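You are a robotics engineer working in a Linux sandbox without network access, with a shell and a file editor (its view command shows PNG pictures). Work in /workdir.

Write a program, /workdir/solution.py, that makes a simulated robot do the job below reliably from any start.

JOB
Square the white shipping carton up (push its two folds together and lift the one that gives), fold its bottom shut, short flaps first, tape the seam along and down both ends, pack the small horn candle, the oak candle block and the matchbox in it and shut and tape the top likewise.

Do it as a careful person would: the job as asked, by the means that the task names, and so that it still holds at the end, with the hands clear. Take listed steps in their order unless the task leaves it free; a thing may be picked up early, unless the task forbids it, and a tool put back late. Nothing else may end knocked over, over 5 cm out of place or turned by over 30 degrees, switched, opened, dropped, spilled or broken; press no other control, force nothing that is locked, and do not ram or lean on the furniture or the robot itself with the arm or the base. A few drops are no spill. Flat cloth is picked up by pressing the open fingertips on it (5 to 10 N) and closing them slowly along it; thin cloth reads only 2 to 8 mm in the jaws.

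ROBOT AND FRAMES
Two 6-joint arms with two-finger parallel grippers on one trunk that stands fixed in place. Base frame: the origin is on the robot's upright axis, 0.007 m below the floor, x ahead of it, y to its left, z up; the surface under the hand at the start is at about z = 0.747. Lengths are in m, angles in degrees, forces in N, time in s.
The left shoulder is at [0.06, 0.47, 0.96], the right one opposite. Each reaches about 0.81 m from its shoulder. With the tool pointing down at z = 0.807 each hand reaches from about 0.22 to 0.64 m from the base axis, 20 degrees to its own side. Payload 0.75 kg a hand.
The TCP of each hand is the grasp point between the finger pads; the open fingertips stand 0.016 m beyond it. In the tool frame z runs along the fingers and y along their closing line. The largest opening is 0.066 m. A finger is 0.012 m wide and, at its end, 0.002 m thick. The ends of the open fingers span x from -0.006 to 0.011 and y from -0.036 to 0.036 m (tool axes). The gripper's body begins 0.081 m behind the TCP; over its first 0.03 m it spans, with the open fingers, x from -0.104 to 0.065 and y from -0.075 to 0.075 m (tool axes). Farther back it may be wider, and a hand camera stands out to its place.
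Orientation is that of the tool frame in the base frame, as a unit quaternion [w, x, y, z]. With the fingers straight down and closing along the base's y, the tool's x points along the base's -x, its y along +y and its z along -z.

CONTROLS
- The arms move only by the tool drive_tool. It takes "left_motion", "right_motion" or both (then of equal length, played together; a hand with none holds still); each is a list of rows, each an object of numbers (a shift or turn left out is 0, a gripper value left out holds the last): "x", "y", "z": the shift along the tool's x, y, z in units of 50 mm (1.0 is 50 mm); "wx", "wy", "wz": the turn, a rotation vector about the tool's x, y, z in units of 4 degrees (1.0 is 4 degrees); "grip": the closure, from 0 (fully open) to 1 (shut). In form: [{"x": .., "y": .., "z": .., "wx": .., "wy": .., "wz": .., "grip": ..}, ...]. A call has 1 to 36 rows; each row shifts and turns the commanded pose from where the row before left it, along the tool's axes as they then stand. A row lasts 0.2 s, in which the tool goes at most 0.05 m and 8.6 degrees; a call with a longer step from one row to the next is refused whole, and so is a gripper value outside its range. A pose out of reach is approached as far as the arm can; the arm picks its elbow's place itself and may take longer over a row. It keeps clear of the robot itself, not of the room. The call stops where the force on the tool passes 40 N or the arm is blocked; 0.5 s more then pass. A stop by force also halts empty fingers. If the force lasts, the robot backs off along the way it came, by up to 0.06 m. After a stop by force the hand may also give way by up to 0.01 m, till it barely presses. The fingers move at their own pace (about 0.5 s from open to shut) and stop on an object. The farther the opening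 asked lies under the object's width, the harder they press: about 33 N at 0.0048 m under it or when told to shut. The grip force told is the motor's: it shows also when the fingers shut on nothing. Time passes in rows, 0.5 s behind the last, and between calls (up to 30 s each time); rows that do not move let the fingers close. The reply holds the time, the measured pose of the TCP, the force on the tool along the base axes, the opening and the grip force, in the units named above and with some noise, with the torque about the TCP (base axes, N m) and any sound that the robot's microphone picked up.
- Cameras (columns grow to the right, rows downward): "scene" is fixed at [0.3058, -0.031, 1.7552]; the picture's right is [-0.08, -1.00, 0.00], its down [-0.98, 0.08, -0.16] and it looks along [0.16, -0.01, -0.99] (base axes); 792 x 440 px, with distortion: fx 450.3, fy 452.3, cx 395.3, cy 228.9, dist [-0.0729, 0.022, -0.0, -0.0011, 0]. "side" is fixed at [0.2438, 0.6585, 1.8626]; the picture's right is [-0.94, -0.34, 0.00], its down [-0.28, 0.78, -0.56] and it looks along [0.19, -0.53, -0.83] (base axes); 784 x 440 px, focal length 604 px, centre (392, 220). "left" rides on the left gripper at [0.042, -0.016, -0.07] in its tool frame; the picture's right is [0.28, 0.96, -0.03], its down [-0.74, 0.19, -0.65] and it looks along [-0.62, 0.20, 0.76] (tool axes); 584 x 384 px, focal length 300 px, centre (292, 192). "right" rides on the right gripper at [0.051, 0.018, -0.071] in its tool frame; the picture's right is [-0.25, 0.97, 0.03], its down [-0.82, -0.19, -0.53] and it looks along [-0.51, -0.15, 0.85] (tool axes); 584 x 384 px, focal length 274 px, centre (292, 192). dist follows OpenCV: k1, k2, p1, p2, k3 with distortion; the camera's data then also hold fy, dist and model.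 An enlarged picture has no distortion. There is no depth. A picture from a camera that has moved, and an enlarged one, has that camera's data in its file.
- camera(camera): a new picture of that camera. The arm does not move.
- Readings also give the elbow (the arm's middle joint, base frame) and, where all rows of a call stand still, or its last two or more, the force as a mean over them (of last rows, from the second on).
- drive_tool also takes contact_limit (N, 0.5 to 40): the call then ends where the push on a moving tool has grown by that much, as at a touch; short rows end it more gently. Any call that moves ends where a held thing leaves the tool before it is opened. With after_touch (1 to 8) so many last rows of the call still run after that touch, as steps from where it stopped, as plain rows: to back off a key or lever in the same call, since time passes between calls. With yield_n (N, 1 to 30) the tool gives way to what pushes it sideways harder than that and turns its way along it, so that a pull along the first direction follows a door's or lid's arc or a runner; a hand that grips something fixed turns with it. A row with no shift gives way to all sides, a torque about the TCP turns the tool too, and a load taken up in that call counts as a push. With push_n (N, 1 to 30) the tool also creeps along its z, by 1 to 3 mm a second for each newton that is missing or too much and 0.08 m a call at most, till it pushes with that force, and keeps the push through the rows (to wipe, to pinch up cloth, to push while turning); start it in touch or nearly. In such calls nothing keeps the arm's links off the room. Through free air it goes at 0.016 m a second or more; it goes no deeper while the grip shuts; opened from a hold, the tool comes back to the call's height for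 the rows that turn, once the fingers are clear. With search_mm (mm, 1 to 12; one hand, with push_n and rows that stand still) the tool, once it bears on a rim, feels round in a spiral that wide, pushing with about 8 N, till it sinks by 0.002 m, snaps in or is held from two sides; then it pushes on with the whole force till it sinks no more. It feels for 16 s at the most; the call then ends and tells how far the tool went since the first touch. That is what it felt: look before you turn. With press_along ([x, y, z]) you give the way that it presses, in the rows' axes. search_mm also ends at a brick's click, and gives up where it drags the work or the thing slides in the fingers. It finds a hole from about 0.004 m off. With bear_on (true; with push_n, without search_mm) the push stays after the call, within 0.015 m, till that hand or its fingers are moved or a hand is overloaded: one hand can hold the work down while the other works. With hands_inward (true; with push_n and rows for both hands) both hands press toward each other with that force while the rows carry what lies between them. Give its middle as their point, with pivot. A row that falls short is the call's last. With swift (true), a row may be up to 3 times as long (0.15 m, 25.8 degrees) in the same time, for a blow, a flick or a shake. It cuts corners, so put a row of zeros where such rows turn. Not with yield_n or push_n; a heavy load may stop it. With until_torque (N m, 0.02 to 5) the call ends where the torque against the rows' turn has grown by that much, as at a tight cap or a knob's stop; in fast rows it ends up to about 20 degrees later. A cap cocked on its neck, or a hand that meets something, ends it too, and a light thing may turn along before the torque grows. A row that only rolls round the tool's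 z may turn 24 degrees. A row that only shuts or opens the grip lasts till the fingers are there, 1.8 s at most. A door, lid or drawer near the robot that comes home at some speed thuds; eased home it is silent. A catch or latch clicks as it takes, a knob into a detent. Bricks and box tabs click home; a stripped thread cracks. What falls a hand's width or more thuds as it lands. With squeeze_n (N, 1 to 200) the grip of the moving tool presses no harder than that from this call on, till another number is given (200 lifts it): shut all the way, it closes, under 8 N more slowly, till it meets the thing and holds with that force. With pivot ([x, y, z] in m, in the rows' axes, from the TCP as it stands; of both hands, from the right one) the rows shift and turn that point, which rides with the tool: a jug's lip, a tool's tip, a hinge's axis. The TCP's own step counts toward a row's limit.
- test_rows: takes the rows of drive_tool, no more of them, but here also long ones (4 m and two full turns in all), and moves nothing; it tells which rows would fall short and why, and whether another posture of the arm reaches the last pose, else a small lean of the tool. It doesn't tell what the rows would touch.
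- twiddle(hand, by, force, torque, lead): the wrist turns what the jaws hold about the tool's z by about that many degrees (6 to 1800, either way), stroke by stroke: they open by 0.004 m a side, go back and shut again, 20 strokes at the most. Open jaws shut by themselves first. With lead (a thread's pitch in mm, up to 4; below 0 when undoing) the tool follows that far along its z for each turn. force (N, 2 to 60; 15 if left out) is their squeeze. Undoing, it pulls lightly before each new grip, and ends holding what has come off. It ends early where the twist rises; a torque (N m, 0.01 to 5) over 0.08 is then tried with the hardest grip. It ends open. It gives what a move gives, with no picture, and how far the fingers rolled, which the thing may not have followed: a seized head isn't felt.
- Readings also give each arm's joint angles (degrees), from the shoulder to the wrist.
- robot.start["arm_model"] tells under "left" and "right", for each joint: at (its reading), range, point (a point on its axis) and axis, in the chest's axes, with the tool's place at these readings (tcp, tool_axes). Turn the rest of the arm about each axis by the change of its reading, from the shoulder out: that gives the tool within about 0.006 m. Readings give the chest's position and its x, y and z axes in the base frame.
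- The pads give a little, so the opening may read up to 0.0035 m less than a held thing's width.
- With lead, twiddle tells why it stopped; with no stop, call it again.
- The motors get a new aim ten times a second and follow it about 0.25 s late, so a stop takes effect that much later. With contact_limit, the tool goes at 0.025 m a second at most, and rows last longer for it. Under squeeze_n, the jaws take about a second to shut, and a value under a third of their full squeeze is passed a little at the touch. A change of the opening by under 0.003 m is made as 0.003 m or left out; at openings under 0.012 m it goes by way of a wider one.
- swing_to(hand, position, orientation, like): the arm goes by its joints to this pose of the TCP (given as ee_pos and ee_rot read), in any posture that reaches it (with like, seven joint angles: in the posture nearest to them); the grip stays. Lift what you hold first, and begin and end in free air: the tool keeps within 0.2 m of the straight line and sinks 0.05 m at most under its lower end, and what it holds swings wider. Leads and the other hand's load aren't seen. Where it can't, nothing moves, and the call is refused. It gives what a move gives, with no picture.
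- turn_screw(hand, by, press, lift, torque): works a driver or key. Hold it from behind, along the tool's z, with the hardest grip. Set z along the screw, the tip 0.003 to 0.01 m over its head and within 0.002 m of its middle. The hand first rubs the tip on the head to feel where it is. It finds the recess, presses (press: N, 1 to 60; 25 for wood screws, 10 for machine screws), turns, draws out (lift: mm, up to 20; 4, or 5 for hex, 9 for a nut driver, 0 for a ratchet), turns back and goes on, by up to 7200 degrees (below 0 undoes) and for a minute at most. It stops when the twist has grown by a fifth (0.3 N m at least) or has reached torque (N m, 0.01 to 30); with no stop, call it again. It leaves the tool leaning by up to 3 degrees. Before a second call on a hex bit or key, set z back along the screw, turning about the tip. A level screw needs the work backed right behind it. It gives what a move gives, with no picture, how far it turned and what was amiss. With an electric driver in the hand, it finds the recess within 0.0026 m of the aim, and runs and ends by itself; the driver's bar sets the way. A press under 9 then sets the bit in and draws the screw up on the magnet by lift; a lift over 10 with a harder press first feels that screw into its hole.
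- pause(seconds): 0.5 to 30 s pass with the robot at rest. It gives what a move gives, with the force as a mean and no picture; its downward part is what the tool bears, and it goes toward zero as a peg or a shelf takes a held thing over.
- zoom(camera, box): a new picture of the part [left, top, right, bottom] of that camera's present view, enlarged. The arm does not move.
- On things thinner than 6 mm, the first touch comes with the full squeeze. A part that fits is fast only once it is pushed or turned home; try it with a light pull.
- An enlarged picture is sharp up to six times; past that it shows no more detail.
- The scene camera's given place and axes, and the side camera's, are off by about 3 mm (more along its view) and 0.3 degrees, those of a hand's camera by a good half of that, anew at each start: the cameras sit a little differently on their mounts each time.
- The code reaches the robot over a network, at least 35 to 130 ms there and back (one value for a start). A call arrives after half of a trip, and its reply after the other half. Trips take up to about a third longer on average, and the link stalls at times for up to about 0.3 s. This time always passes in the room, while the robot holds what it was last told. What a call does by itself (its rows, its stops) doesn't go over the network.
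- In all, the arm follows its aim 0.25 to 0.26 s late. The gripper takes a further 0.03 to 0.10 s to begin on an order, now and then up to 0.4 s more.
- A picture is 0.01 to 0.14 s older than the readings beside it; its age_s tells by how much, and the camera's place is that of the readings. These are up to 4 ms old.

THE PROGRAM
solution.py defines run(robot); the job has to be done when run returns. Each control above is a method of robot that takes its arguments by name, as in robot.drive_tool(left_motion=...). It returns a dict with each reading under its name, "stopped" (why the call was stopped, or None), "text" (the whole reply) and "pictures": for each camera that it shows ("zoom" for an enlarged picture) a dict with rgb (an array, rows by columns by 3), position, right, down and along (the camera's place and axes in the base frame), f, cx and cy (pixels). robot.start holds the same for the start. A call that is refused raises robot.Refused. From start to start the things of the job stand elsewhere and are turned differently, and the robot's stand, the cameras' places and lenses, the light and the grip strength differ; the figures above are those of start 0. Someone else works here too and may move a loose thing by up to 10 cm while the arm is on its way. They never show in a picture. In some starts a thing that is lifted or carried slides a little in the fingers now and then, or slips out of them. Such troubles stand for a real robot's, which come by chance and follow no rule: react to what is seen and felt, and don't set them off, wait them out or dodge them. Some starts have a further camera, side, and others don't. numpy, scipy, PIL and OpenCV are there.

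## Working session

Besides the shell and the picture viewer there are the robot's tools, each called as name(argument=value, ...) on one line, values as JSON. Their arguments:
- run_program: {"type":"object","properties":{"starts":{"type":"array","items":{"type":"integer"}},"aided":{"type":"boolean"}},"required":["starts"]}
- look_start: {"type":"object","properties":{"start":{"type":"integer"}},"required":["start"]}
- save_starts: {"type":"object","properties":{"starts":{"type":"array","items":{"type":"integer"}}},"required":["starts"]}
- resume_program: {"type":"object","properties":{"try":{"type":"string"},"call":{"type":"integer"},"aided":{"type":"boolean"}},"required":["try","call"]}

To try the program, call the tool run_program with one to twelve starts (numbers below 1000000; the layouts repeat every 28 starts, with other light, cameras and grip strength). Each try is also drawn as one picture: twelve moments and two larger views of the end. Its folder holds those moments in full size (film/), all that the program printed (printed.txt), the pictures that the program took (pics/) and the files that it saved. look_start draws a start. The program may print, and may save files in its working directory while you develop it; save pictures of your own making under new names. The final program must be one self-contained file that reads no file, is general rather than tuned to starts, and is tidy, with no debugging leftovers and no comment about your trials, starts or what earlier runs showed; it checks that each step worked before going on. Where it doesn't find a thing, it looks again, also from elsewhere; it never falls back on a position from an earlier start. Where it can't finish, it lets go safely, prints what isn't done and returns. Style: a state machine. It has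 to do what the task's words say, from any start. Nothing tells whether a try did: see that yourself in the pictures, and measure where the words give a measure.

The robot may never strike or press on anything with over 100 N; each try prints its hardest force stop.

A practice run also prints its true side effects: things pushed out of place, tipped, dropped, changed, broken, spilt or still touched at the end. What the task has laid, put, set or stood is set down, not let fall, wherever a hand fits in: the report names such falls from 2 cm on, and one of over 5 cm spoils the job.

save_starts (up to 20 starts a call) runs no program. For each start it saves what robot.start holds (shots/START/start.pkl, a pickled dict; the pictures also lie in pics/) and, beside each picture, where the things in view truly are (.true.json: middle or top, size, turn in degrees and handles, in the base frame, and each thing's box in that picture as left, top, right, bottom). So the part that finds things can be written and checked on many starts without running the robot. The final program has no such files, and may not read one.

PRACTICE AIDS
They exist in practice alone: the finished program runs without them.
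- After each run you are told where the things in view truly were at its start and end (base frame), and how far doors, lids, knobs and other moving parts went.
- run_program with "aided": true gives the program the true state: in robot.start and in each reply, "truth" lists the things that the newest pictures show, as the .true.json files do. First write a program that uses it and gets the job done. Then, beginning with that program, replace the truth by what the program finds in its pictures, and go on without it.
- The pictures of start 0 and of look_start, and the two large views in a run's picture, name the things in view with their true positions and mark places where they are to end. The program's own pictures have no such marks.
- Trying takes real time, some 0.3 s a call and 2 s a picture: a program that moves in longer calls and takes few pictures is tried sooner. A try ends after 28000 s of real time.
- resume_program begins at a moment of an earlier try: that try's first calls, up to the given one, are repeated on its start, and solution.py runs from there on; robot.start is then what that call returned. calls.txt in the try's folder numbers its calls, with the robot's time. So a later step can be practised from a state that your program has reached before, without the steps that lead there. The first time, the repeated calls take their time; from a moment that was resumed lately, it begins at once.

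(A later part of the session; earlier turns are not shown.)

```bash
cd /workdir && cat src/25_things.py src/30_vision.py
```

```text
# ---------------------------------------------------------------- the loose things

PLAIN, DARK, RED, PALE, BROWN = ZERO, vec(-1, 0.3, 0), vec(0, 1, -0.2), vec(0.7, -0.7, 0), vec(-0.5, 1, -0.4)


def ring(centre, radius, count):
    """Strokes anticlockwise round a level circle."""
    angles = np.linspace(0, 360, 5 * count, endpoint=False).reshape(count, 5, 1)
    return centre + radius * (X * cos(angles) + Y * sin(angles))


def rectangle(half_x, half_y, height, counts):
    return strokes_round([(half_x * x, half_y * y, height) for x, y in ((-1, -1), (1, -1), (1, 1), (-1, 1))], counts * 2)


def flanks(spine, eye, count):
    """Strokes along both sides of a round body as the eye sees it; the spine's rows are (x, y, z, radius)."""
    curve = CubicSpline(np.linspace(0, 1, len(spine)), spine)
    steps = np.linspace(0.02, 0.98, 5 * count)
    points, radii = curve(steps)[:, :3], curve(steps)[:, 3:]
    side = np.cross(curve(steps, 1)[:, :3], eye - points)
    side *= radii / np.linalg.norm(side, axis=1)[:, None]
    return np.vstack([points + side, (points - side)[::-1]]).reshape(-1, 5, 3)


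class Thing:
    """A loose thing. Its measures are in mm, from the spot on the table under its grasp."""

    name = ''
    symmetry = 360    # the turn after which it looks the same
    shell = None      # balls (x, y, z, radius) that fill it
    breadth = 0       # between the jaws
    grasp_height = 0  # of the fingertips
    size_spread = 0.06
    look_alikes = (0, 0), (0, -7), (0, 7)   # shifts along x and turns that a fit may mistake
    sure = 0.58       # the support with which it counts as seen

    def __init__(self, centre, R, size=1.0):
        self.centre, self.R, self.size = centre, R, size

    def parts(self, eye):
        """Pairs of strokes and of how their inside differs in colour; the most telling first."""
        raise NotImplementedError

    def at(self, local):
        return self.centre + local @ self.R.T * (self.size / 1000)

    @cached_property
    def ink(self):
        return np.vstack([np.tile(ink, (len(strokes), 1)) for strokes, ink in self.parts(Z * 1000)])

    @cached_property
    def balls(self):
        return np.c_[self.at(self.shell[:, :3]), self.shell[:, 3] * self.size / 1000]

    @property
    def width(self):
        return self.breadth * self.size / 1000

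    def outline(self, eye):
        return self.at(np.vstack([strokes for strokes, _ in self.parts((eye - self.centre) @ self.R * 1000)]))

    def visible(self, strokes, eye):
        return np.ones(len(strokes), bool)

    def posed(self, centre, R):
        return type(self)(centre, R, self.size)

    def nudged(self, x):
        """Shifted by x[:3], turned by x[3] and grown by x[4]."""
        return type(self)(self.centre + x[:3], turn(Z, x[3]) @ self.R, self.size + x[4])


class Horn(Thing):
    name, breadth, grasp_height = 'horn candle', 35, 7
    look_alikes = (0, 0), (0.014, 8), (-0.014, -8), (0.028, 16)
    shell = np.array([(42, -0.5, 22, 20), (20, -0.5, 20.5, 18.7), (0, 0.5, 18.5, 17.2), (-23.5, 5.5, 16.2, 14.8),
                      (-44, 16, 13.2, 12), (-59.3, 28.8, 10.2, 9.2), (-71.5, 44, 6.8, 6), (-80, 61, 3.5, 2.5)])

    def parts(self, eye):
        x, y, z, radius = self.shell[0]
        mouth = ring(ZERO, radius, 8) @ np.array([Y, Z, X]) + (x, y, z)
        return [(flanks(self.shell, eye, 9), DARK), (mouth[:4], PLAIN)]


class Block(Thing):
    name, symmetry, breadth, grasp_height = 'candle block', 90, 54, 12
    look_alikes = (0, 0), (0, 22), (0, 45), (0, -22)
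    shell = np.array([(x, y, 22, 15) for x in (-14, 14) for y in (-14, 14)])

    def parts(self, eye):
        return [(ring(Z * 36, 18.3, 12), DARK), (rectangle(27, 27, 36, [4, 4]), PLAIN)]


class Matchbox(Thing):
    name, symmetry, breadth, grasp_height = 'matchbox', 180, 48, 6
    shell = np.array([(x, y, 11, 13) for x in (-27, -9, 9, 27) for y in (-13, 13)])

    def parts(self, eye):
        return [(rectangle(32, 19, 22, [5, 3]), PALE), (rectangle(37.5, 24, 22, [4, 3]), PLAIN)]


class Gun(Thing):
    """The tape gun lies on its side plate; x runs from its handle toward its roller."""

    name, breadth, size_spread = 'tape gun', 24, 0.001
    roll, roller = vec(77, 27, 0), vec(183.5, -34, 0)
    shell = np.array([(x, 0, 29, 16) for x in range(-97, 12, 20)]
                     + [(77 + 29 * cos(a), 27 + 29 * sin(a), 29, 27) for a in range(0, 360, 45)]
                     + [(x, y, z, 13) for x, y in ((183, -34), (165, -45), (160, -15)) for z in (15, 43)]
                     + [(134, -13, 29, 25), (97, -28, 29, 20)])

    def parts(self, eye):
        side = 1 if eye[2] > 29 else -1
        face = Z * (29 + 24 * side)
        view = unit((eye - Z * 29) * (Y + Z))
        handle = flanks([(x, 0, 29, 6 + 6 * abs(view[2]) + 11 * abs(view[1])) for x in (-106, 8)], eye, 7)
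        hub, roll, roller = (ring(centre + face, radius, count)[::side, ::side] for centre, radius, count in (
            (self.roll, 37.5, 14), (self.roll, 54, 14), (self.roller, 12, 6)))
        return [(hub, RED), (handle, RED), (roll, PLAIN), (roller, DARK)]


GOODS = Horn, Block, Matchbox


# ---------------------------------------------------------------- seeing

# Turns log RGB into brightness and two colour channels. Colour counts more, as shadows leave it alone.
CONTRAST = np.array([[1 / 3, 1 / 3, 1 / 3], [1.3, -1.3, 0], [0.6, 0.6, -1.2]], np.float32)
LOGARITHM = np.log(np.arange(256, dtype=np.float32) + 14)


def sample(image, pixels, outside=0):
    flat = pixels.reshape(-1, pixels.shape[-2], 2).astype(np.float32)
    values = cv2.remap(image, flat, None, cv2.INTER_LINEAR, borderValue=outside)
    return values.reshape(pixels.shape[:-1] + image.shape[2:])


class Stand:
    """How a fixed camera truly sits."""

    def __init__(self):
        self.error = np.zeros(6)


class View:
    """A picture, with its camera's place and the parts that the arms hide."""

    def __init__(self, picture, carrier, arms):
        self.carrier = carrier
        self.rgb = np.ascontiguousarray(picture['rgb'], np.uint8)
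        self.focal = vec(picture['f'], picture.get('fy', picture['f']))
        self.middle = vec(picture['cx'], picture['cy']) - 0.5
        self.distortion = picture.get('dist')
        position = vec(*picture['position'])
        axes = frame(vec(*picture['along']), x=vec(*picture['right']))
        if isinstance(carrier, Arm):
            p, R = carrier.read_pose
            position, axes, self.q = R.T @ (position - p), R.T @ axes, carrier.read
        self.mount = position, axes
        self.postures = [(arm, arm.read, arm.width) for arm in arms]
        self.place()
        self.mask()

    def place(self):
        position, axes = self.mount
        if isinstance(self.carrier, Arm):
            p, R = self.carrier.true_pose(self.q)
            self.eye, self.axes = p + R @ (position + self.carrier.eye_error), R @ axes
        else:
            self.eye, self.axes = position + self.carrier.error[:3], exp_rot(self.carrier.error[3:]) @ axes
        return self.eye

    def project(self, points):
        local = (points - self.eye) @ self.axes
        flat = local[..., :2] / np.maximum(local[..., 2:], 1e-3)
        if self.distortion is not None:
            k1, k2, p1, p2 = self.distortion[:4]
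            square = np.minimum(np.sum(flat ** 2, axis=-1, keepdims=True), 2)
            flat = (flat * (1 + k1 * square + k2 * square ** 2 + 2 * (flat @ [p2, p1])[..., None])
                    + square * [p2, p1])
        return np.clip(flat * self.focal + self.middle, -2e4, 2e4)

    def mask(self):
        hidden = np.zeros(self.rgb.shape[:2], np.uint8)
        rim = np.array([d for d in itertools.product((-1, 0, 1), repeat=3) if any(d)], float)
        rim /= np.linalg.norm(rim, axis=1)[:, None]
        for arm, q, width in self.postures:
            balls = arm.balls(q, width)
            own = arm is self.carrier
            for part in FINGER_PARTS if own else FINGER_PARTS + ARM_PARTS:
                points = balls[part, None, :3] + rim * (balls[part, None, 3:] + (0.003 if own else 0.008))
                points = points[(points - self.eye) @ self.axes[:, 2] > 0.01]
                if len(points):
                    cv2.fillConvexPoly(hidden, cv2.convexHull(self.project(points).astype(np.int32)), 1)
        self.free = 1 - hidden.astype(np.float32)

    def shows(self, points):
        return sample(self.free, self.project(points)) > 0.99

    @lru_cache(maxsize=28)
    def blurred(self, sigma):
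        return cv2.GaussianBlur(cv2.transform(cv2.LUT(self.rgb, LOGARITHM), CONTRAST), (0, 0), sigma)

    def edges(self, shape, spread):
        """Looks for each visible stroke of a shape's outline, about `spread` metres to either side.

        Gives the strokes' indices, their normals, where their middles are seen and how clearly.
        """
        strokes = shape.outline(self.eye)
        pixels = self.project(strokes)
        chord = pixels[:, -1] - pixels[:, 0]
        length = np.linalg.norm(chord, axis=1)
        index = np.flatnonzero(shape.visible(strokes, self.eye) & self.shows(strokes).all(axis=1) & (length > 3))
        if not len(index):
            return index, np.zeros((0, 2)), np.zeros((0, 2)), np.zeros(0)
        pixels, normal = pixels[index], (chord[:, ::-1] * [1, -1])[index] / length[index, None]
        width = max(1.0, spread * self.focal[0] / norm(strokes[index].mean(axis=(0, 1)) - self.eye))
        blur = float(np.clip(2 ** np.round(np.log2(width / 5)), 0.7, 4))
        steps = np.arange(-np.ceil(4 * width / blur) - 4, np.ceil(4 * width / blur) + 5) * blur / 2
        grid = pixels[:, :, None] + steps[:, None] * normal[:, None, None]
        profile = sample(self.blurred(blur), grid).mean(axis=1)
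        free = sample(self.free, grid).min(axis=1) > 0.99
        change = profile[:, 6:] - profile[:, :-6]
        ink = np.broadcast_to(shape.ink, (len(strokes), 3))[index, None]
        size = np.linalg.norm(change, axis=2) * np.where(np.sum(change * ink, axis=2) < 0, 0.3, 1)
        before, here, after = size[:, :-2], size[:, 1:-1], size[:, 2:]
        peak = (here >= before) & (here > after) & free[:, :-8] & free[:, 8:]
        strength = peak * here ** 2 / (here ** 2 + 0.12 ** 2)
        offset = steps[4:-4] + blur / 4 * (after - before) / np.maximum(2 * here - before - after, 1e-6) * peak
        best = np.arange(len(index)), np.argmax(strength * np.exp(-0.5 * (offset / width) ** 2), axis=1)
        return index, normal, pixels.mean(axis=1) + offset[best][:, None] * normal, strength[best]


Fit = namedtuple('Fit', 'shape support count error')


def fit(views, build, sigma, spread):
    """Moves the shape build(x) onto the edges in the views; x has the prior spread `sigma`.

    Gives the shape, the share of its visible outline that is borne out, how many strokes
    that outline has, and how unsure x remains.
    """
    sigma = np.array(sigma, float)
    x = np.zeros(len(sigma))

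    def misfit(values):
        shape = build(values * sigma)
        return np.concatenate([
            np.sum((view.project(shape.outline(view.place())[index]).mean(axis=1) - seen) * normal, axis=1)
            for view, (index, normal, seen, _) in zip(views, found)])

    for reach in np.r_[np.geomspace(spread, 0.001, int(2.5 * np.log(spread / 0.001)) + 2), 0.001]:
        shape = build(x * sigma)
        scales = [view.focal[0] / norm(view.place() - shape.centre) for view in views]
        found = [view.edges(shape, reach) for view in views]
        strength = np.concatenate([f[3] for f in found])
        noise = np.concatenate([np.full(len(f[0]), np.hypot(0.4, 0.4 * reach * s)) for f, s in zip(found, scales)])
        residual = misfit(x) / noise
        jacobian = np.column_stack([(misfit(x + d * 0.01) / noise - residual) / 0.01 for d in np.eye(len(x))])
        step = np.zeros(len(x))
        for _ in range(6):
            weighted = jacobian.T * strength / (1 + (residual + jacobian @ step) ** 2) / 2
            information = weighted @ jacobian + np.eye(len(x))
            step = -np.linalg.solve(information, weighted @ residual + x)
        x = x + step
    support = np.sum(strength / (1 + (residual + jacobian @ step) ** 4 / 30)) / max(len(strength), 1)
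    return Fit(build(x * sigma), support, len(strength), np.sqrt(np.diag(np.linalg.inv(information))) * sigma)


def calibrate(views, carton):
    """Finds the arms' and the cameras' errors from their views of the flat carton."""
    carriers = list(dict.fromkeys(view.carrier for view in views))
    priors = [ARM_ERRORS if isinstance(c, Arm) else np.repeat([0.004, 0.006], 3) for c in carriers]
    sigma = [vec(0.03, 0.03, 0.015, 6, 0.3)] + priors

    def build(x):
        place, *errors = np.split(x, np.cumsum([len(s) for s in sigma])[:-1])
        for carrier, error in zip(carriers, errors):
            carrier.error = error
        return Carton.lying(carton.centre + place[:3], bearing(carton.R[:, 0]) + place[3], carton.corner + place[4])

    return fit(views, build, np.concatenate(sigma), 0.03)


# A plan of the table, in which things are searched for.
CELL = 0.003
PLAN = np.stack(np.meshgrid(np.arange(0.14, 0.8, CELL), np.arange(-0.85, 0.9, CELL), 0, indexing='ij'), -1)[:, :, 0]


def cells(points):
    """The columns and rows of points in the plan."""
    return ((points - PLAN[0, 0]) / CELL)[..., 1::-1]


def disc(radius):
    return cv2.getStructuringElement(cv2.MORPH_ELLIPSE, (2 * round(radius / CELL) + 1,) * 2)


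def plan_pictures(views, height, blur=0.7):
    """What each view shows of a level plane, and where it shows it."""
    for view in views:
        pixels = view.project(PLAN + Z * height)
        yield sample(view.blurred(blur), pixels), (sample(view.free, pixels) > 0.99).astype(np.float32)


def find_flat(views, table):
    """The two ways in which the flat carton may lie on the whitest rectangle of its size."""
    total, weight = 0, 0.3
    for colours, shown in plan_pictures(views, table + 0.01):
        white = colours @ Carton.ink
        if shown.sum() > 2000:
            low, high = np.percentile(white[shown > 0], [15, 93])
            total = total + shown * np.clip((white - low) / max(high - low, 0.3) - 0.55, -0.4, 0.4)
            weight = weight + shown
    white = (total / weight).astype(np.float32)
    offsets = np.stack(np.mgrid[-95:96, -95:96], -1) * CELL
    reachable = (PLAN[..., 0] > 0.28) & (PLAN[..., 0] < 0.62) & (np.abs(PLAN[..., 1]) < 0.45)
    found = []
    for yaw in range(-150, 30, 5):
        beyond = np.max(np.abs(offsets @ turn(Z, yaw)[:2, :2]) - [(LENGTH + WIDTH) / 2, HALF_WALL + FLAP], axis=2)
        inside, around = beyond < 0, (beyond > 0) & (beyond < 0.04)
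        score = cv2.filter2D(white, -1, inside / inside.sum() - 0.8 * around / around.sum()) * reachable
        found.append((score.max(), yaw, PLAN.reshape(-1, 3)[score.argmax()]))
    _, yaw, centre = max(found, key=lambda f: f[0])
    return [Carton.lying(centre + Z * (table + FLAT_HEIGHT), yaw + k, FLAT_CORNER) for k in (0, 180)]


def fit_thing(views, thing, spread, lift=0.001):
    views = [view for view in views if view.shows(thing.balls[None, :, :3]).any()] or views[:1]
    return fit(views, thing.nudged, [spread * 2, spread * 2, lift, 15, thing.size_spread], spread)


def refit(views, thing):
    """The best of the fits from the thing's pose and from those that look much like it."""
    return max((fit_thing(views, thing.nudged([*thing.R[:, 0] * slide, turned, 0]), 0.004)
                for slide, turned in thing.look_alikes), key=lambda found: found.support)


def match_scores(views, strokes, ink, table, yaws):
    """How well level strokes match the views at each yaw and each spot of the plan."""
    total, weight = 0, 1.0
    for colours, shown in plan_pictures(views, table + strokes[..., 2].mean()):
        inked = cv2.morphologyEx(colours @ ink.astype(np.float32), cv2.MORPH_CLOSE, disc(0.006))
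        slope = np.stack(np.gradient(cv2.GaussianBlur(inked, (0, 0), 0.9)))
        shown = cv2.erode(shown, disc(0.009))
        total = total + slope * shown / (np.hypot(*slope) + 0.06)
        weight = weight + shown
    slopes = total / weight
    inward = np.cross(Z, strokes[:, -1] - strokes[:, 0])
    inward = np.repeat(inward / np.linalg.norm(inward, axis=1)[:, None], 5, axis=0)
    half = int(np.linalg.norm(strokes, axis=2).max() / CELL) + 2
    scores = []
    for yaw in yaws:
        Q = turn(Z, yaw)
        stencil = np.zeros((2 * half + 1, 2 * half + 1, 2), np.float32)
        spots = np.round(strokes.reshape(-1, 3) @ Q.T / CELL).astype(int) + half
        np.add.at(stencil, (spots[:, 0], spots[:, 1]), (inward @ Q.T)[:, :2] / len(inward))
        scores.append(sum(cv2.filter2D(slopes[k], -1, stencil[..., k]) for k in (0, 1)))
    return np.array(scores, np.float32)


def blot_scores(views, balls, table, region, yaws):
    """How well a round body matches what is darker and redder than the wood, at each yaw and spot of the plan."""
    shades = [np.zeros(region.shape, np.float32)]
    for colours, shown in plan_pictures(views, table + balls[:, 2].mean()):
        if shown[region].sum() > 1000:
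            brown = colours @ BROWN.astype(np.float32)
            shades.append(np.where(shown > 0, brown - np.median(brown[region & (shown > 0)]), np.float32(9)))
    shades = np.sort(shades, axis=0)
    shade = np.take_along_axis(shades, np.sum(shades < 9, axis=0)[None] // 2, axis=0)[0].clip(0, 0.4) * region
    offsets = np.stack(np.mgrid[-42:43, -42:43], -1).reshape(-1, 2) * CELL
    spine = CubicSpline(np.linspace(0, 1, len(balls)), balls)(np.linspace(0.1, 1, 30))
    scores = []
    for yaw in yaws:
        beyond = (cdist(offsets @ turn(Z, yaw)[:2, :2], spine[:, :2]) - spine[:, 3]).min(axis=1).reshape(85, 85)
        inside, around = beyond < 0, (beyond > 0.003) & (beyond < 0.02)
        scores.append(cv2.filter2D(shade, -1, inside / inside.sum() - around / around.sum()))
    return np.array(scores)


def search(views, kind, table, region):
    """The best fit of a thing of this kind within a region of the plan."""
    model = kind(ZERO, np.eye(3))
    yaws = np.arange(0, kind.symmetry, 9)
    if kind is Horn:
        scores = blot_scores(views, model.balls, table, region, yaws)
    else:
        parts = model.parts(Z * 9000)
        scores = sum(match_scores(views, strokes / 1000, ink, table, yaws) for strokes, ink in parts if ink is parts[0][1])
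    scores *= region
    found = []
    while len(found) < 60 and not any(f.support > kind.sure for f in found):
        best, *spot = np.unravel_index(scores.argmax(), scores.shape)
        centre = PLAN[tuple(spot)]
        rough = fit_thing(views, kind(centre + Z * table, turn(Z, yaws[best])), 0.006)
        found.append(refit(views, rough.shape) if rough.support > 0.3 else rough)
        distance = np.linalg.norm(PLAN - centre, axis=2)
        scores[:, distance < 0.04] *= 0.9
        scores[(np.abs(wrap(yaws - yaws[best], kind.symmetry)) < 46)[:, None, None] & (distance < 0.015)] = 0
    return max(found, key=lambda f: f.support)


class Ground:
    """Where the table is bare, or will be once the loose things are gone, and where it is plain."""

    def __init__(self, views, table, flat):
        beside = box_distance(PLAN.reshape(-1, 3) + Z * table, flat.boxes).reshape(PLAN.shape[:2])
        around = (beside > 0.015) & (beside < 0.085)
        pictures = list(zip(views, plan_pictures(views, table)))
        tints = []
        for view, (colours, shown) in pictures:
            wood = np.vstack([c[(s > 0) & around] for v, (c, s) in pictures if v.carrier is view.carrier])
            if len(wood) > 200:
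                tints.append(np.where(shown[..., None] > 0, colours[..., 1:] - np.median(wood[:, 1:], axis=0), 9))
        tints = np.array(tints)
        order = np.argsort(np.linalg.norm(tints, axis=3), axis=0)
        pick = np.take_along_axis(order, np.sum(tints[..., 0] < 9, axis=0)[None] // 3, axis=0)
        tint = cv2.medianBlur(np.take_along_axis(tints, pick[..., None], axis=0)[0].astype(np.float32), 3)
        bare = ((np.linalg.norm(tint, axis=2) < 0.3) | (beside < 0.008)).astype(np.uint8)
        outlines = cv2.findContours(cv2.morphologyEx(bare, cv2.MORPH_OPEN, disc(0.006)), cv2.RETR_EXTERNAL,
                                    cv2.CHAIN_APPROX_SIMPLE)[0]
        self.bare = cv2.drawContours(bare * 0, [max(outlines, key=cv2.contourArea)], 0, 1, cv2.FILLED)
        cloth = cv2.morphologyEx((tint[..., 1] < -0.95).astype(np.uint8), cv2.MORPH_OPEN, disc(0.015))
        self.bare[(cv2.morphologyEx(cloth, cv2.MORPH_CLOSE, disc(0.045)) > 0) & (bare == 0)] = 0
        self.plain = (cv2.morphologyEx(tint, cv2.MORPH_GRADIENT, disc(0.075)).max(axis=2) < 0.3) & (tint[..., 0] < 9)
        self.room = None
        self.add([])

    def add(self, things):
        """Counts the places of these loose things as bare."""
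        for thing in things:
            for ball in thing.balls:
                cv2.circle(self.bare, cells(ball[:3]).astype(int).tolist(), int((ball[3] + 0.012) / CELL), 1, cv2.FILLED)
        inside, outside = (cv2.distanceTransform(part, cv2.DIST_L2, 5) for part in (self.bare, 1 - self.bare))
        self.room = (inside - outside) * CELL

    def margin(self, points):
        """How far the points lie inside the bare part."""
        return sample(self.room, cells(points)[None], -0.1)[0]
```

```bash
cd /workdir && cat src/40_body.py src/50_watch.py exp/dev2.py tools/b.sh tools/env.py /tmp/t1.py /tmp/t2.py
```

```text
# ---------------------------------------------------------------- moving

PLATFORM = Box(vec(-0.33, 0, 0.33), np.eye(3), vec(0.5, 1, 0.5))
CLUTTER = 0.075   # nothing that lies on the table is higher
OUTSIDE = -0.56   # the right arm does not swing out beyond its shoulder


def blend(a, b, t):
    """The way point at the fraction t from a to b; b's point `at` goes straight."""
    R = a.R @ exp_rot(log_rot(a.R.T @ b.R) * t)
    point = (a.p + a.R @ b.at) * (1 - t) + (b.p + b.R @ b.at) * t
    return placed(point, R, b.opening, a.force * (1 - t) + b.force * t, b.at)


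def closure(opening):
    return float(np.clip(1 - opening / OPEN, 0, 1))


class Body:
    """Turns way points into rows and plays them."""

    def __init__(self, robot):
        self.robot = robot
        self.left, self.right = self.arms = Arm('left'), Arm('right')
        self.table = 0.742
        self.carton = self.reply = None
        self.take(robot.start if 'left_ee_pos' in robot.start else robot.pause(seconds=0.5))
        for arm in self.arms:
            arm.stand()

    def take(self, reply):
        self.reply = reply
        if 'left_ee_pos' in reply:
            for arm in self.arms:
                arm.take(reply)
        return reply

    def wait(self, seconds):
        self.take(self.robot.pause(seconds=seconds))

    def anchor(self, arm):
        """Gives the arm a commanded pose that is known exactly."""
        arm.stand()
        p, R = arm.aim(arm.q, ZERO, TIP)
        x, y, z, w = Rotation.from_matrix(R).as_quat()
        self.take(self.robot.swing_to(
            hand=arm.name, position=p.tolist(), orientation=[float(v) for v in (w, x, y, z)],
            like=np.insert(np.degrees(arm.read), 2, 0).tolist()))
        arm.command = p, R

    def move(self, ways, speed=0.14, spin=30, rest=0, **options):
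        """Takes the arms in `ways` through their way points, in step with each other."""
        ways = {arm: w if isinstance(w, list) else [w] for arm, w in ways.items()}
        steps = {arm: [(arm.q, arm.way)] for arm in ways}
        for i in range(max(map(len, ways.values()))):
            legs = {arm: (steps[arm][-1][1], w[min(i, len(w) - 1)]) for arm, w in ways.items()}
            seconds = max(max(norm(b.p - a.p) / speed, norm(b.p - a.p + (b.R - a.R) @ b.at) / speed,
                              angle_between(a.R, b.R) / spin, norm(b.force - a.force) / 20)
                          for a, b in legs.values())
            count = max(1, int(np.ceil(seconds / 0.2 - 0.05)))
            for arm, (a, b) in legs.items():
                for k in range(count):
                    way = blend(a, b, (k + 1) / count)
                    q = arm.solve(way)
                    if q is None or np.abs(q - steps[arm][-1][0]).max() > 1.6:
                        raise Trouble('the %s hand cannot reach %s' % (arm.name, np.round(way.p, 3)))
                    steps[arm].append((q, way))
        return self.play({arm: s[1:] + s[-1:] * rest for arm, s in steps.items()}, **options)

    def sweep(self, arm, path, opening):
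        """Takes the arm through a list of postures."""
        steps, last = [], arm.q
        pace = 0.6 if len(arm.held) else 1
        for a, b in zip([arm.q] + path, path):
            count = int(np.degrees(np.abs(b - a).max()) * 2) + 1
            for k in range(1, count + 1):
                q = a + (b - a) * k / count
                (p, R), (p0, R0) = arm.true_pose(q), arm.true_pose(last)
                if k == count or max(norm(p - p0) / 0.03, angle_between(R, R0) / 6.3, max(abs(q - last)) / 0.16) > pace:
                    steps.append((q, Way(p, R, opening)))
                    last = q
        self.play({arm: steps})

    def play(self, steps, **options):
        """Plays (posture, way point) steps; False if a move that feels its way met something."""
        rows = {arm: [] for arm in steps}
        for i in range(len(next(iter(steps.values())))):
            aims = {arm: arm.aim(s[i][0], s[i][1].force, s[i][1].at) for arm, s in steps.items()}
            parts = 1 + int(max(max(norm(p - arm.command[0]) / 0.049, angle_between(R, arm.command[1]) / 8.5)
                                for arm, (p, R) in aims.items()))
            for arm, (p, R) in aims.items():
                p0, R0 = arm.command
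                spin = log_rot(R0.T @ R) / parts
                arm.command, arm.way = (p, R), steps[arm][i][1]
                for k in range(parts):
                    shift = (R0 @ exp_rot(spin * k)).T @ (p - p0) / parts
                    values = np.r_[shift / 0.05, np.degrees(spin) / 4].tolist()
                    row = dict(zip(('x', 'y', 'z', 'wx', 'wy', 'wz'), values))
                    if arm.way.opening is not None:
                        row['grip'] = closure(arm.way.opening)
                    rows[arm].append(row)
        total = len(next(iter(rows.values())))
        for first in range(0, total, 36):
            motions = {arm.name + '_motion': r[first:first + 36] for arm, r in rows.items()}
            reply = self.take(self.robot.drive_tool(**motions, **options))
            if reply['stopped'] or 'out of reach' in reply['text']:
                for arm in self.arms:
                    self.anchor(arm)
                if reply['stopped'] and 'contact_limit' in options:
                    return False
                raise Trouble(reply['stopped'] or 'a pose was out of reach')
        return True

    def settle(self, *arms, within=0.0015):
        """Takes out what the free arms still lie off their way points."""
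        for _ in range(2):
            off = [arm for arm in arms if norm(arm.point(arm.way.at) - arm.way.p - arm.way.R @ arm.way.at) > within]
            if not off:
                return
            for arm in off:
                arm.bias = np.clip(arm.bias + 0.8 * (arm.read - arm.q), -0.02, 0.02)
                arm.q = arm.read
            self.move({arm: arm.way for arm in off})

    def jaws(self, arm, opening, **options):
        return self.move({arm: arm.way._replace(opening=opening)}, rest=1, **options)


    def slack(self, arm, q):
        """The room that a posture has to spare toward each thing that a travelling arm keeps off."""
        other = self.right if arm is self.left else self.left
        balls = arm.balls(q)
        return vec(box_gap(balls[7:], [PLATFORM]) - 0.015,
                   np.min(balls[:, 2] - balls[:, 3]) - self.table - CLUTTER,
                   np.min(balls[:, 1] - balls[:, 3]) - OUTSIDE,
                   box_gap(balls, self.carton and self.carton.boxes) - 0.025,
                   ball_gap(balls, other.balls(other.q)) - 0.03,
                   ball_gap(balls[:10], balls[14:]) - 0.005)

    def route(self, arm, goal):
        """Postures by which the arm gets to the posture `goal` without touching anything."""
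        ends = [(arm.balls(q), self.slack(arm, q)) for q in (arm.q, goal)]

        def clear(q):
            balls = arm.balls(q)
            needed = np.min([slack + 0.12 * np.abs(balls - end).max() for end, slack in ends], axis=0)
            return np.all(self.slack(arm, q) > np.minimum(needed, 0) - 0.004)

        def length(*path):
            return sum(np.abs(arm.balls(a) - arm.balls(b)).max() + 0.05 * norm(a - b) for a, b in zip(path, path[1:]))

        def passable(*path):
            return all(clear(a + (b - a) * t) for a, b in zip(path, path[1:])
                       for t in np.linspace(0, 1, int(length(a, b) / 0.02) + 3)[1:-1])

        if passable(arm.q, goal):
            return [goal]
        dice = np.random.default_rng(0)
        for spread in (0.05, 0.1, 0.17):
            near = [], []
            for side, q in zip(near * 40, [arm.q, goal] * 40):
                p, R = arm.true_pose(q)
                via = arm.solve(Way(p + (dice.normal(size=3) * 0.7 + Z * 0.7 - R[:, 2] * 0.5) * spread,
                                    exp_rot(dice.normal(size=3) * spread * 2) @ R))
                if via is not None and passable(q, via):
                    side.append(via)
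            paths = [[q] for q in near[0] + near[1]] + [[a, b] for a in near[0][:10] for b in near[1][:10]]
            for path in sorted(paths, key=lambda vias: length(arm.q, *vias, goal)):
                if passable(*path) and passable(arm.q, path[0]) and passable(path[-1], goal):
                    return path + [goal]
        raise Trouble('the %s arm finds no free way' % arm.name)

    def travel(self, ways):
        """Takes one arm after the other through free air to its way point."""
        for arm, way in ways.items():
            goal = arm.solve(way)
            if goal is None:
                raise Trouble('the %s hand cannot reach %s' % (arm.name, np.round(way.p, 3)))
            arm.bias = np.zeros(6)
            self.sweep(arm, self.route(arm, goal), way.opening)
            arm.way = way


# ---------------------------------------------------------------- looking

class Watch(Body):
    """Takes pictures and keeps track of where things are."""

    def __init__(self, robot):
        super().__init__(robot)
        self.stands = {name: Stand() for name in robot.start['pictures'] if name in ('scene', 'side')}
        carriers = dict(self.stands, left=self.left, right=self.right)
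        self.survey = [View(picture, carriers[name], self.arms) for name, picture in robot.start['pictures'].items()]
        self.mounts = {view.carrier: view.mount for view in self.survey}

    def hand_views(self, *arms):
        self.wait(0.5)
        return [View(self.take(self.robot.camera(camera=arm.name))['pictures'][arm.name], arm, self.arms)
                for arm in arms]

    def room_views(self, target=None, radius=0.2):
        """Pictures from the fixed cameras, enlarged round the target if there is one."""
        views = []
        for name, stand in self.stands.items():
            if target is None:
                views.append(View(self.take(self.robot.camera(camera=name))['pictures'][name], stand, self.arms))
                continue
            whole = next(view for view in self.survey if view.carrier is stand)
            size = vec(*whole.rgb.shape[1::-1])
            half = size * min(0.5, radius * whole.focal[1] / norm(target - whole.place()) / size[1])
            middle = whole.project(target)
            if np.all(np.abs(middle - size / 2) < size / 2):
                middle = np.clip(middle, half, size - half)
                reply = self.take(self.robot.zoom(camera=name, box=np.r_[middle - half, middle + half].astype(int).tolist()))
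                views.append(View(reply['pictures']['zoom'], stand, self.arms))
        return views

    def viewpoints(self, arm, target, distance, lean, spare=0.0):
        """The free poses from which the arm's camera sees the target past its fingers, the best first."""
        position, axes = self.mounts[arm]
        gaze = unit(axes[:, 2] - 0.22 * axes[:, 1])
        options = itertools.product((0, 0.08, 0.16, 0.24), (0, -17, 17, 32), range(-165, 180, 15))
        for farther, steeper, aside in sorted(options, key=lambda o: o[0] / 0.08 + abs(o[1]) / 25 + abs(o[2]) / 150):
            R = leaning(heading(bearing(target - arm.shoulder) + aside), lean + steeper)
            way = Way(target - R @ (position + gaze * (distance + farther)), R, OPEN)
            if arm.ease(way) > 0 and self.slack(arm, arm.solve(way)).min() > spare:
                yield way

    def tour(self, arm, target, count, distance=0.28):
        """So many pictures of the target, from poses as different as they can be."""
        ways = list(itertools.islice(self.viewpoints(arm, target, distance, 0, 0.025), count ** 2 * 2))
        if not ways:
            return []
        postures = np.array([arm.solve(way) for way in ways])
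        weights = vec(2, 2, 2, 1.5, 1.5, 0.7)
        chosen = [int(np.argmin(np.linalg.norm(postures - np.median(postures, axis=0), axis=1)))]
        while len(chosen) < min(count, len(ways)):
            chosen.append(int(cdist(postures * weights, postures[chosen] * weights).min(axis=1).argmax()))
        views = []
        while chosen:
            nearest = min(chosen, key=lambda i: np.abs(postures[i] - arm.q).max())
            chosen.remove(nearest)
            self.travel({arm: ways[nearest]})
            views += self.hand_views(arm)
        return views

    def look_round(self):
        """Finds the flat carton, and by it the table's height and the errors of arms and cameras."""
        middle = find_flat(self.survey, self.table)[0].centre
        self.survey += self.tour(self.left, middle + Y * 0.7, 1, 0.36)
        self.survey += self.tour(self.right, middle, 6)
        self.survey += self.tour(self.right, middle - Y * 0.28, 2, 0.33)
        self.survey += self.room_views()
        self.survey += self.tour(self.left, middle + Y * 0.3 + X * 0.03, 3)
        self.survey += self.tour(self.left, middle + Y * 0.08, 5)
        flats = find_flat(self.survey, self.table)
        found = calibrate(self.survey, max(flats, key=lambda flat: calibrate(self.survey, flat).support))
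        self.carton, self.table = found.shape, found.shape.centre[2] - FLAT_HEIGHT
        for arm in self.arms:
            arm.way = Way(*arm.true_pose(arm.q))
        return found

import pickle, json, builtins, glob, copy, time, os, io, traceback
from scipy.optimize import least_squares
np.set_printoptions(precision=4, suppress=True, linewidth=220)
def log(*a):
    with open('log.txt','a') as f: builtins.print(*a,file=f)
class _P(pickle.Pickler):
    def persistent_id(s,o):
        if isinstance(o,type) and globals().get(o.__name__) is o: return o.__name__
        if isinstance(o,Rec): return 'ROBOT'
class _U(pickle.Unpickler):
    def persistent_load(s,n): return globals().get(n)
def dump(o,name):
    with open(name,'ab') as f: _P(f).dump(o)
def loadall(name):
    o=[]
    with open(name,'rb') as f:
        while 1:
            try: o.append(_U(f).load())
            except EOFError: return o
def unpack(r):
    return dict(r,pictures={n:dict(p,rgb=cv2.imdecode(p['rgb'],1)) for n,p in r['pictures'].items()})
class Rec:
    """records every call; keeps the newest truth"""
    def __init__(s,robot):
        s.robot=robot; s.start=robot.start; s.Refused=robot.Refused; s.truth={}; s.clock=0; s.n=0; s.note('start',{},robot.start)
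    def note(s,name,kw,r):
        s.clock=r.get('clock',s.clock)
        for t in r.get('truth') or []: s.truth[t['name'].replace('white shipping carton','').strip() or 'c']=dict(t,at=s.n)
        if name in('drive_tool','swing_to'): s.moved=s.n
        if r.get('stopped') and 'contact_limit' not in kw: log('STOPPED',s.n,s.clock,r['stopped'][:130])
        ex=[l for l in r['text'].split('\n') if l.strip() and not l.startswith(('left_','right_','chest','clock','stop','taken')) and 'joints allow' not in l and 'cx and cy' not in l]
        if ex and name!='start': log('  !',s.n,' | '.join(ex)[:200])
        if not isinstance(s.robot,Replay):
            dump((name,{k:v for k,v in kw.items() if 'motion' not in k},dict(r,pictures={n:dict(p,rgb=cv2.imencode('.png',np.asarray(p['rgb']),[16,1])[1]) for n,p in (r.get('pictures') or {}).items()})),'rec.pkl')
    def __getattr__(s,name):
        if name=='moved': return 0
        if name.startswith('__'): raise AttributeError(name)
        def call(**kw):
            r=getattr(s.robot,name)(**kw); s.n+=1; s.note(name,kw,r); return r
        return call
class Replay:
    replay=True
    class Refused(Exception): pass
    def __init__(s,folder,at=1): s.L=loadall(folder+'/rec.pkl'); s.start=unpack(s.L[0][2]); s.i=at
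    def __getattr__(s,name):
        def call(**kw):
            n,_,r=s.L[s.i]; assert n==name,(s.i,n,name); s.i+=1; return unpack(r)
        return call
WN=['front','right','back','left']
def truecarton(rec,guess):
    T={n:t for n,t in rec.truth.items() if t['at']>rec.moved}
    names=['c','right wall','back wall','left wall']+[f'{w} {e} flap' for e in('bottom','top') for w in WN]
    if sum(n in T for n in names)<3: return None
    folds=guess.folds.copy(); th=guess.corner
    for i,n in enumerate(names):
        if n in T and i>3: folds.flat[i-4]=T[n]['now']
        elif n in T and i: th=180-T[n]['now'] if i==2 else T[n]['now']
    mk=lambda x: Carton(guess.centre+x[:3],exp_rot(x[3:])@guess.R,th,folds)
    def res(x):
        C=mk(x); B=C.boxes; return np.concatenate([B[i].centre-T[n]['centre'] for i,n in enumerate(names) if n in T]+[C.flap((i-4)%4,(i-4)//4).hinge-T[n]['pivot'] for i,n in enumerate(names) if n in T and i>3]+[x[3:]*1e-4])
    return mk(least_squares(res,np.zeros(6)).x)
def cs(C): return f"{(C.centre*1e3).round().astype(int)} y{bearing(C.R[:,0]):.0f} th{C.corner:.0f} {C.folds.round().astype(int).ravel()}"

def _gs(s): return dict(s.__dict__,rgb=cv2.imencode('.png',s.rgb,[16,1])[1],free=cv2.imencode('.png',s.free.astype(np.uint8))[1])
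def _ss(s,d):
    s.__dict__.update(d); s.rgb=cv2.imdecode(s.rgb,1); s.free=cv2.imdecode(s.free,0).astype(np.float32)
View.__getstate__=_gs; View.__setstate__=_ss
TN={Horn:'small horn candle',Block:'oak candle block',Matchbox:'matchbox',Gun:'red tape gun'}
def truething(kind,t):
    G=vec(*t['centre']); y=t['yaw']
    if kind is Horn: k=t['size'][2]/.125; return Horn(G+(heading(y)*-.019+heading(y-90)*.020-Z*.014)*k,turn(Z,y-90),k)
    if kind is Gun: return Gun(G-heading(y)*.042+heading(y-90)*.017-Z*.029,turn(Z,y))
    return kind(G-Z*t['size'][2]/2,turn(Z,y),t['size'][1]*1e3/kind.breadth)
def tdiff(a,t,off=ZERO): return f"{((a.centre-t.centre-off)@t.R*1e3).round(1)} y{wrap(bearing(a.R[:,0])-bearing(t.R[:,0]),a.symmetry):.1f} k{a.size/t.size:.3f}"
#!/bin/bash
# b.sh [exp file]: builds solution.py from src (+ dev harness + experiment)
cd /workdir; if [ -z "$1" ]; then cat src/*.py > solution.py; else cat src/*.py exp/dev2.py "$@" > solution.py; fi; python3 -m py_compile solution.py; wc -l solution.py
import builtins,glob,pickle,sys,time,os,json
for _f in sorted(glob.glob('/workdir/src/*.py')): exec(compile(open(_f).read(),_f,'exec'))
np.set_printoptions(precision=4,suppress=True,linewidth=200)
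def draw(v,shapes,scale=1,tag='',crop=None):
    im=cv2.resize(np.ascontiguousarray(v.rgb[...,::-1]),None,fx=scale,fy=scale,interpolation=cv2.INTER_CUBIC); v.place()
    for c in cv2.findContours(cv2.resize((v.free<.5).astype(np.uint8),im.shape[1::-1]),0,2)[0]: cv2.polylines(im,[c],1,(255,0,255),1)
    for s,col in zip(shapes,[(0,255,0),(0,255,255),(255,255,0),(0,0,255),(255,0,0)]*3):
        st=s.outline(v.eye); ok=s.visible(st,v.eye)
        for p in v.project(st[ok])[:,::2].reshape(-1,2): cv2.circle(im,tuple(((p+.5)*scale-.5).round().astype(int).tolist()),0 if scale<1.4 else 1,col,-1)
    if crop:
        c=(v.project(shapes[0].centre)+.5)*scale; im=cv2.getRectSubPix(im,(crop,crop),tuple(np.clip(c,0,3000).tolist()))
    cv2.putText(im,tag,(2,12),0,.45,(0,255,255)); return im
def mont(ims,cols,size=None,out='/workdir/v/a.jpg'):
    size=size or ims[0].shape[1::-1]; ims=[cv2.resize(i,size,interpolation=cv2.INTER_AREA) for i in ims]; ims+=[ims[0]*0]*(-len(ims)%cols)
    cv2.imwrite(out,np.vstack([np.hstack(ims[i:i+cols]) for i in range(0,len(ims),cols)]),[1,93])
exec(compile(open('/workdir/exp/dev2.py').read(),'/workdir/exp/dev2.py','exec')); log=print
LAY=pickle.load(open('/workdir/shots/lay.pkl','rb'))
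def start(s): return type('R',(),dict(start=pickle.load(open(f'/workdir/shots/{s}/start.pkl','rb'))))
def rect(v,O,e1,e2,r1,r2,res,dots=True):
    g1,g2=np.meshgrid(np.arange(r1[0],r1[1],res),np.arange(r2[0],r2[1],res)); v.place()
    im=np.ascontiguousarray(sample(v.rgb,v.project(O+g1[...,None]*e1+g2[...,None]*e2))[...,::-1])
    for a in range(int(np.ceil(r1[0]*100)),int(r1[1]*100)+1):
        for b in range(int(np.ceil(r2[0]*100)),int(r2[1]*100)+1):
            if dots: cv2.circle(im,(round((a/100-r1[0])/res),round((b/100-r2[0])/res)),3 if a==b==0 else 1 if a%5==b%5==0 else 0,(255,255,0),-1)
    return im
def survey(s,run='044'): return loadall(glob.glob(f'/workdir/runs/{run}_start{s}/survey.pkl')[0])[0]
def truth0(s):
    T={t['name']:t for t in LAY[s%28]['things']}
    if os.path.exists('/workdir/shots/more.pkl'): T=dict(pickle.load(open('/workdir/shots/more.pkl','rb')).get(s%28,{}),**T)
    return T
SURV=[('044',s) for s in (2,5,12,13,14,17,19,26)]+[('045',s) for s in (40,41,42,33)]
def offset(b,s): return level(b.carton.centre-LAY[s%28]['flat'][0]-.185*LAY[s%28]['flat'][1])
exec(open('/workdir/tools/env.py').read())
class Dry(Watch):
    rows=0; pics=0
    def play(s,steps,**o):
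        for a,st in steps.items():
            s.rows+=len(st); a.q,a.way=st[-1]; a.read=a.q
            s.worst=np.minimum(s.worst,np.min([s.slack(a,q) for q,_ in st],axis=0)); s.far=max(s.far,max((a.balls(q)@[1,0,0,1]).max() for q,_ in st))
    def hand_views(s,*a): s.pics+=1; return []
    def room_views(s,*a): return []
for s in range(0,28,1):
    b=Dry(start(s)); b.worst=np.ones(6); b.far=0; t=time.time()
    try: b.look_round()
    except Trouble as e: print(e)
    print(s,b.rows/5,b.pics,(b.worst*1e3).round().astype(int),round(b.far,2),round(time.time()-t,1))
exec(open('/workdir/tools/env.py').read()); ims=[]
import resource
for r,s in SURV:
    b,T=survey(s,r); t=time.time(); G=Ground(b.survey,b.table,b.carton); F=[]; o=[]
    for kind in (Gun,Matchbox,Block,Horn):
        reg=(G.room>(-.04 if kind is Gun else .005))&(box_distance(PLAN.reshape(-1,3)+Z*b.table,[Box(b.carton.centre,b.carton.R,vec(.185,.1,.1265))])>.004).reshape(G.room.shape)
        for k in F: reg&=cdist(PLAN.reshape(-1,3),level(k.balls[:,:3])).min(1).reshape(reg.shape)>.03
        f=search(b.survey,kind,b.table,reg); F.append(f.shape); tt=truething(kind,T[TN[kind]])
        o.append(f"{tdiff(f.shape,tt,offset(b,s))} {f.support:.2f}" if kind is Horn else f"{norm(f.shape.centre-tt.centre-offset(b,s))*1e3:.1f}")
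    print(s,*o,round(time.time()-t,1),resource.getrusage(0).ru_maxrss//1024)
```

```bash
cd /workdir && for f in f2 f3 f6 f9 g1; do echo "#### $f"; cat exp/$f.py; done
```

```text
#### f2
def run(robot):
    b=Dev(robot,16); L,Rr=b.arms; b.show('start')
    O,u,a=b.cframe()
    RL=frame(-Z*cos(27)+u*sin(27),x=-u); RR=frame(-Z*cos(10)-u*sin(10),x=u)
    E=vec(-.003,0,.016)
    C=O+u*.37
    b.to({L:placed(O-u*.01+Z*.08,RL,at=E),Rr:placed(C+u*.01+Z*.08,RR,at=E)},.053)
    b.move({L:placed(O-u*.008+Z*.008,RL,at=E),Rr:placed(C+u*.008+Z*.008,RR,at=E)}); b.settle(L,Rr); b.show('down'); b.pic('scene')
    B=O+u*.22+Z*.004
    def st(F,h,v=.03):
        b.move({L:placed(O+Z*.002,RL,force=u*F,at=E),Rr:placed(C+u*.001+Z*(.002+h),RR,force=-u*F,at=E)},speed=v); b.show(f'{F} {h}')
    for F,h in[(0,0),(6,0),(12,.004),(14,.008),(16,.012),(16,.016),(16,.02)]:
        st(F,h)
    for th,F in[(14,10),(20,8),(35,5),(50,4),(70,3)]:
        b.move({L:placed(O+Z*.002,RL,force=u*F,at=E),Rr:placed(B+.15*(u*cos(th)+Z*sin(th))-Z*.007+u*.002,turn(a,min(th-7,15))@RR,force=-u*F,at=E)},speed=.06); b.show(f'th {th}')
    b.zoom('scene',O+u*.18,.3)
    for th in(55,40,25,15):
        b.move({Rr:placed(B+.15*(u*cos(th)+Z*sin(th))-Z*.007+u*.002,turn(a,15)@RR,at=E)},speed=.06); b.show(f'th {th}')
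    b.move({L:[L.shifted(-u*.01),L.shifted(Z*.15-u*.01)],Rr:[Rr.shifted(u*.01),Rr.shifted(Z*.12+u*.01)]}); b.show('free')
    b.zoom('scene',O+u*.18,.3); b.show('free')
#### f3
def main(robot):
    b=Dev(robot,resume='012'); L,Rr=b.arms; L.bias*=0; Rr.bias*=0; b.show('start')
    O,u,a=b.cframe(); th=23
    H=O+u*.18-a*.0505+Z*(.006+.15*sin(th))
    T=62; R=frame(a*cos(T)-Z*sin(T),x=u); d=-R[:,2]
    M=vec(.004,0,0)
    low=vec(.004,.033*np.sign(-R[2,1]),.016)
    b.to({L:L.shifted(Z*.08+Y*.2),Rr:placed(H-a*.09+Z*.06,R,at=low)},.066); b.show('pre')
    b.move({Rr:[placed(H-a*.09-Z*.015,R,at=low),placed(H-a*.062-Z*.015,R,at=low),placed(H+d*.04,R,at=M)]},speed=.08); b.show('in')
    b.jaws(Rr,0); b.show('shut'); b.zoom('side',H,.3)
    P=H+d*.04
    for T,dz,dx in[(62,.03,0.01),(65,.08,0.03),(75,.14,.05),(90,.16,.06)]:
        R=frame(a*cos(T)-Z*sin(T),x=u)
        b.move({Rr:placed(P+Z*dz+a*dx,R,at=M)},speed=.08); b.zoom('side',H+Z*.05,.3); b.show(f'T{T}')
    b.pic('scene'); b.show('hang')
#### f6
def main(robot):
    b=Dev(robot,resume='018'); L,Rr=b.arms; b.show('start')
    c,u,th=tube(b); TZ=.747
    b.move({L:L.shifted(Y*.08)})
    b.move({Rr:[Rr.shifted(vec(.39,-.04,c[2])-c),Rr.shifted(vec(.39,-.04,TZ+.128)-c)]},speed=.08); b.show('down')
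    b.jaws(Rr,.02); b.move({Rr:Rr.shifted(Z*.06)}); c,u,th=tube(b); b.show('free'); print(c,th)
    def ways(th,z,o=None):
        d=heading(bearing(-u)+th)
        return {h:placed(c*vec(1,1,0)+u*.112*h.sign+Z*(TZ+z),frame(-Z,x=d),o,at=M) for h in b.arms}
    def seq(a,e,z,o=None): 
        W=[ways(t,z,o) for t in np.linspace(a,e,6)]; return {h:[w[h] for w in W] for h in b.arms}
    b.to(ways(th,.28),.025); b.settle(L,Rr); b.move(ways(th,.228),speed=.06); b.move(ways(th,.228,0),rest=1); b.show('pinched')
    b.move(seq(th,158,.232)); b.pic('scene'); b.show('158'); b.wait(2)
    b.move(seq(158,90,.232)); b.move(ways(90,.228)); b.move(ways(90,.228,.05),rest=1); b.move(ways(90,.28)); c,u,th=tube(b); b.show('released'); print(c,th)
    b.pic('side')
#### f9
def main(robot):
    b=Dev(robot,resume='020'); L,Rr=b.arms; L.bias*=0; Rr.bias*=0; b.show('start')
    c,u,th=tube(b); a=cross(Z,u); T=vec(.004,0,.016)
    def ways(f,r=.035,up=0,F=0):
        W={}
        for h in b.arms:
            o=u*h.sign; H=c+o*.11+Z*.0465+a*.008; d=Z*cos(f)-o*sin(f); n=o*cos(f)+Z*sin(f)
            W[h]=placed(H+d*r+n*.005+Z*up,frame(-Z-o*sin(8)+a*sin(8),x=-a),0,at=T,force=-n*F)
        return W
    def seq(fs,**k): return {h:[ways(f,**k)[h] for f in fs] for h in b.arms}
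    b.move(ways(30,up=.03)); b.move(ways(30)); b.pic('scene')
    for g,hold in((115,0),(130,0),(145,0),(145,20)):
        b.move(seq([70,90,110,g],F=7),speed=.05); b.show(f'f{g}')
        if hold: b.zoom('scene',c,.25); b.wait(hold); b.show('held')
        b.move(seq([100,70,45]),speed=.05); b.show('rel')
    b.move(ways(30,up=.08)); b.wait(10); b.zoom('scene',c,.25); b.show('end')
#### g1
def main(robot):
    b=Dev(robot,resume='022'); L,Rr=b.arms; L.bias*=0; Rr.bias*=0
    c,u,th=tube(b); a=cross(Z,u); y0=bearing(u)
    def grip(c,yaw,up=0):
        u=heading(yaw); return placed(c-cross(Z,u)*.077+Z*(.105+up),frame(-Z,x=u),at=M)
    b.to({L:Way(vec(.39,.25,1.08),L.way.R)}); b.to({Rr:[grip(c+u*.1,y0,.09),grip(c,y0,.06)]},.03); b.move({Rr:grip(c,y0)},speed=.08); b.jaws(Rr,0); b.pic('scene'); b.show('pinch')
    goal=vec(.41,-.04,c[2])
    b.move({Rr:[grip(c+(goal-c)*t,y0*(1-t),.004) for t in np.linspace(0,1,7)]}); b.pic('scene'); b.show('turned')
    b.jaws(Rr,.03); b.move({Rr:Rr.shifted(Z*.06)})
    c,u,th=tube(b); a=cross(Z,u); T=vec(.011,0,.016)
    if b.clock<0: c,u,a=goal,X,Y
    def ways(f,r=.06,up=0,out=0,F=0):
        W={}
        for h in b.arms:
            o=-a*h.sign; H=c+o*.075+Z*.0505; d=Z*cos(f)-o*sin(f); n=o*cos(f)+Z*sin(f)
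            W[h]=placed(H+d*r+n*.004+Z*up+o*out,frame(-Z*cos(55)-o*sin(55),x=-Z),.06,at=T,force=-n*F)
        return W
    def seq(fs,**k): return {h:[ways(f,**k)[h] for f in fs] for h in b.arms}
    b.to(ways(0,up=.07,out=.05),.06); b.move(ways(0,out=.02)); b.settle(L,Rr); b.pic('scene'); b.show('pre')
    b.move(ways(0),speed=.04); b.show('touch')
    for f in(10,20,30,45,60,75,90): 
        b.move(seq([f-5,f],F=5),speed=.05); b.show(f'f{f}')
        if f in(30,90): b.zoom('scene',c,.25)
    b.move(ways(90,F=10)); b.show('hard')
    b.wait(25)
    b.move(seq([70,50,30]),speed=.05); b.show('rel')
    b.move(ways(30,up=.05,out=.1)); b.zoom('scene',c,.25); b.show('end')
```

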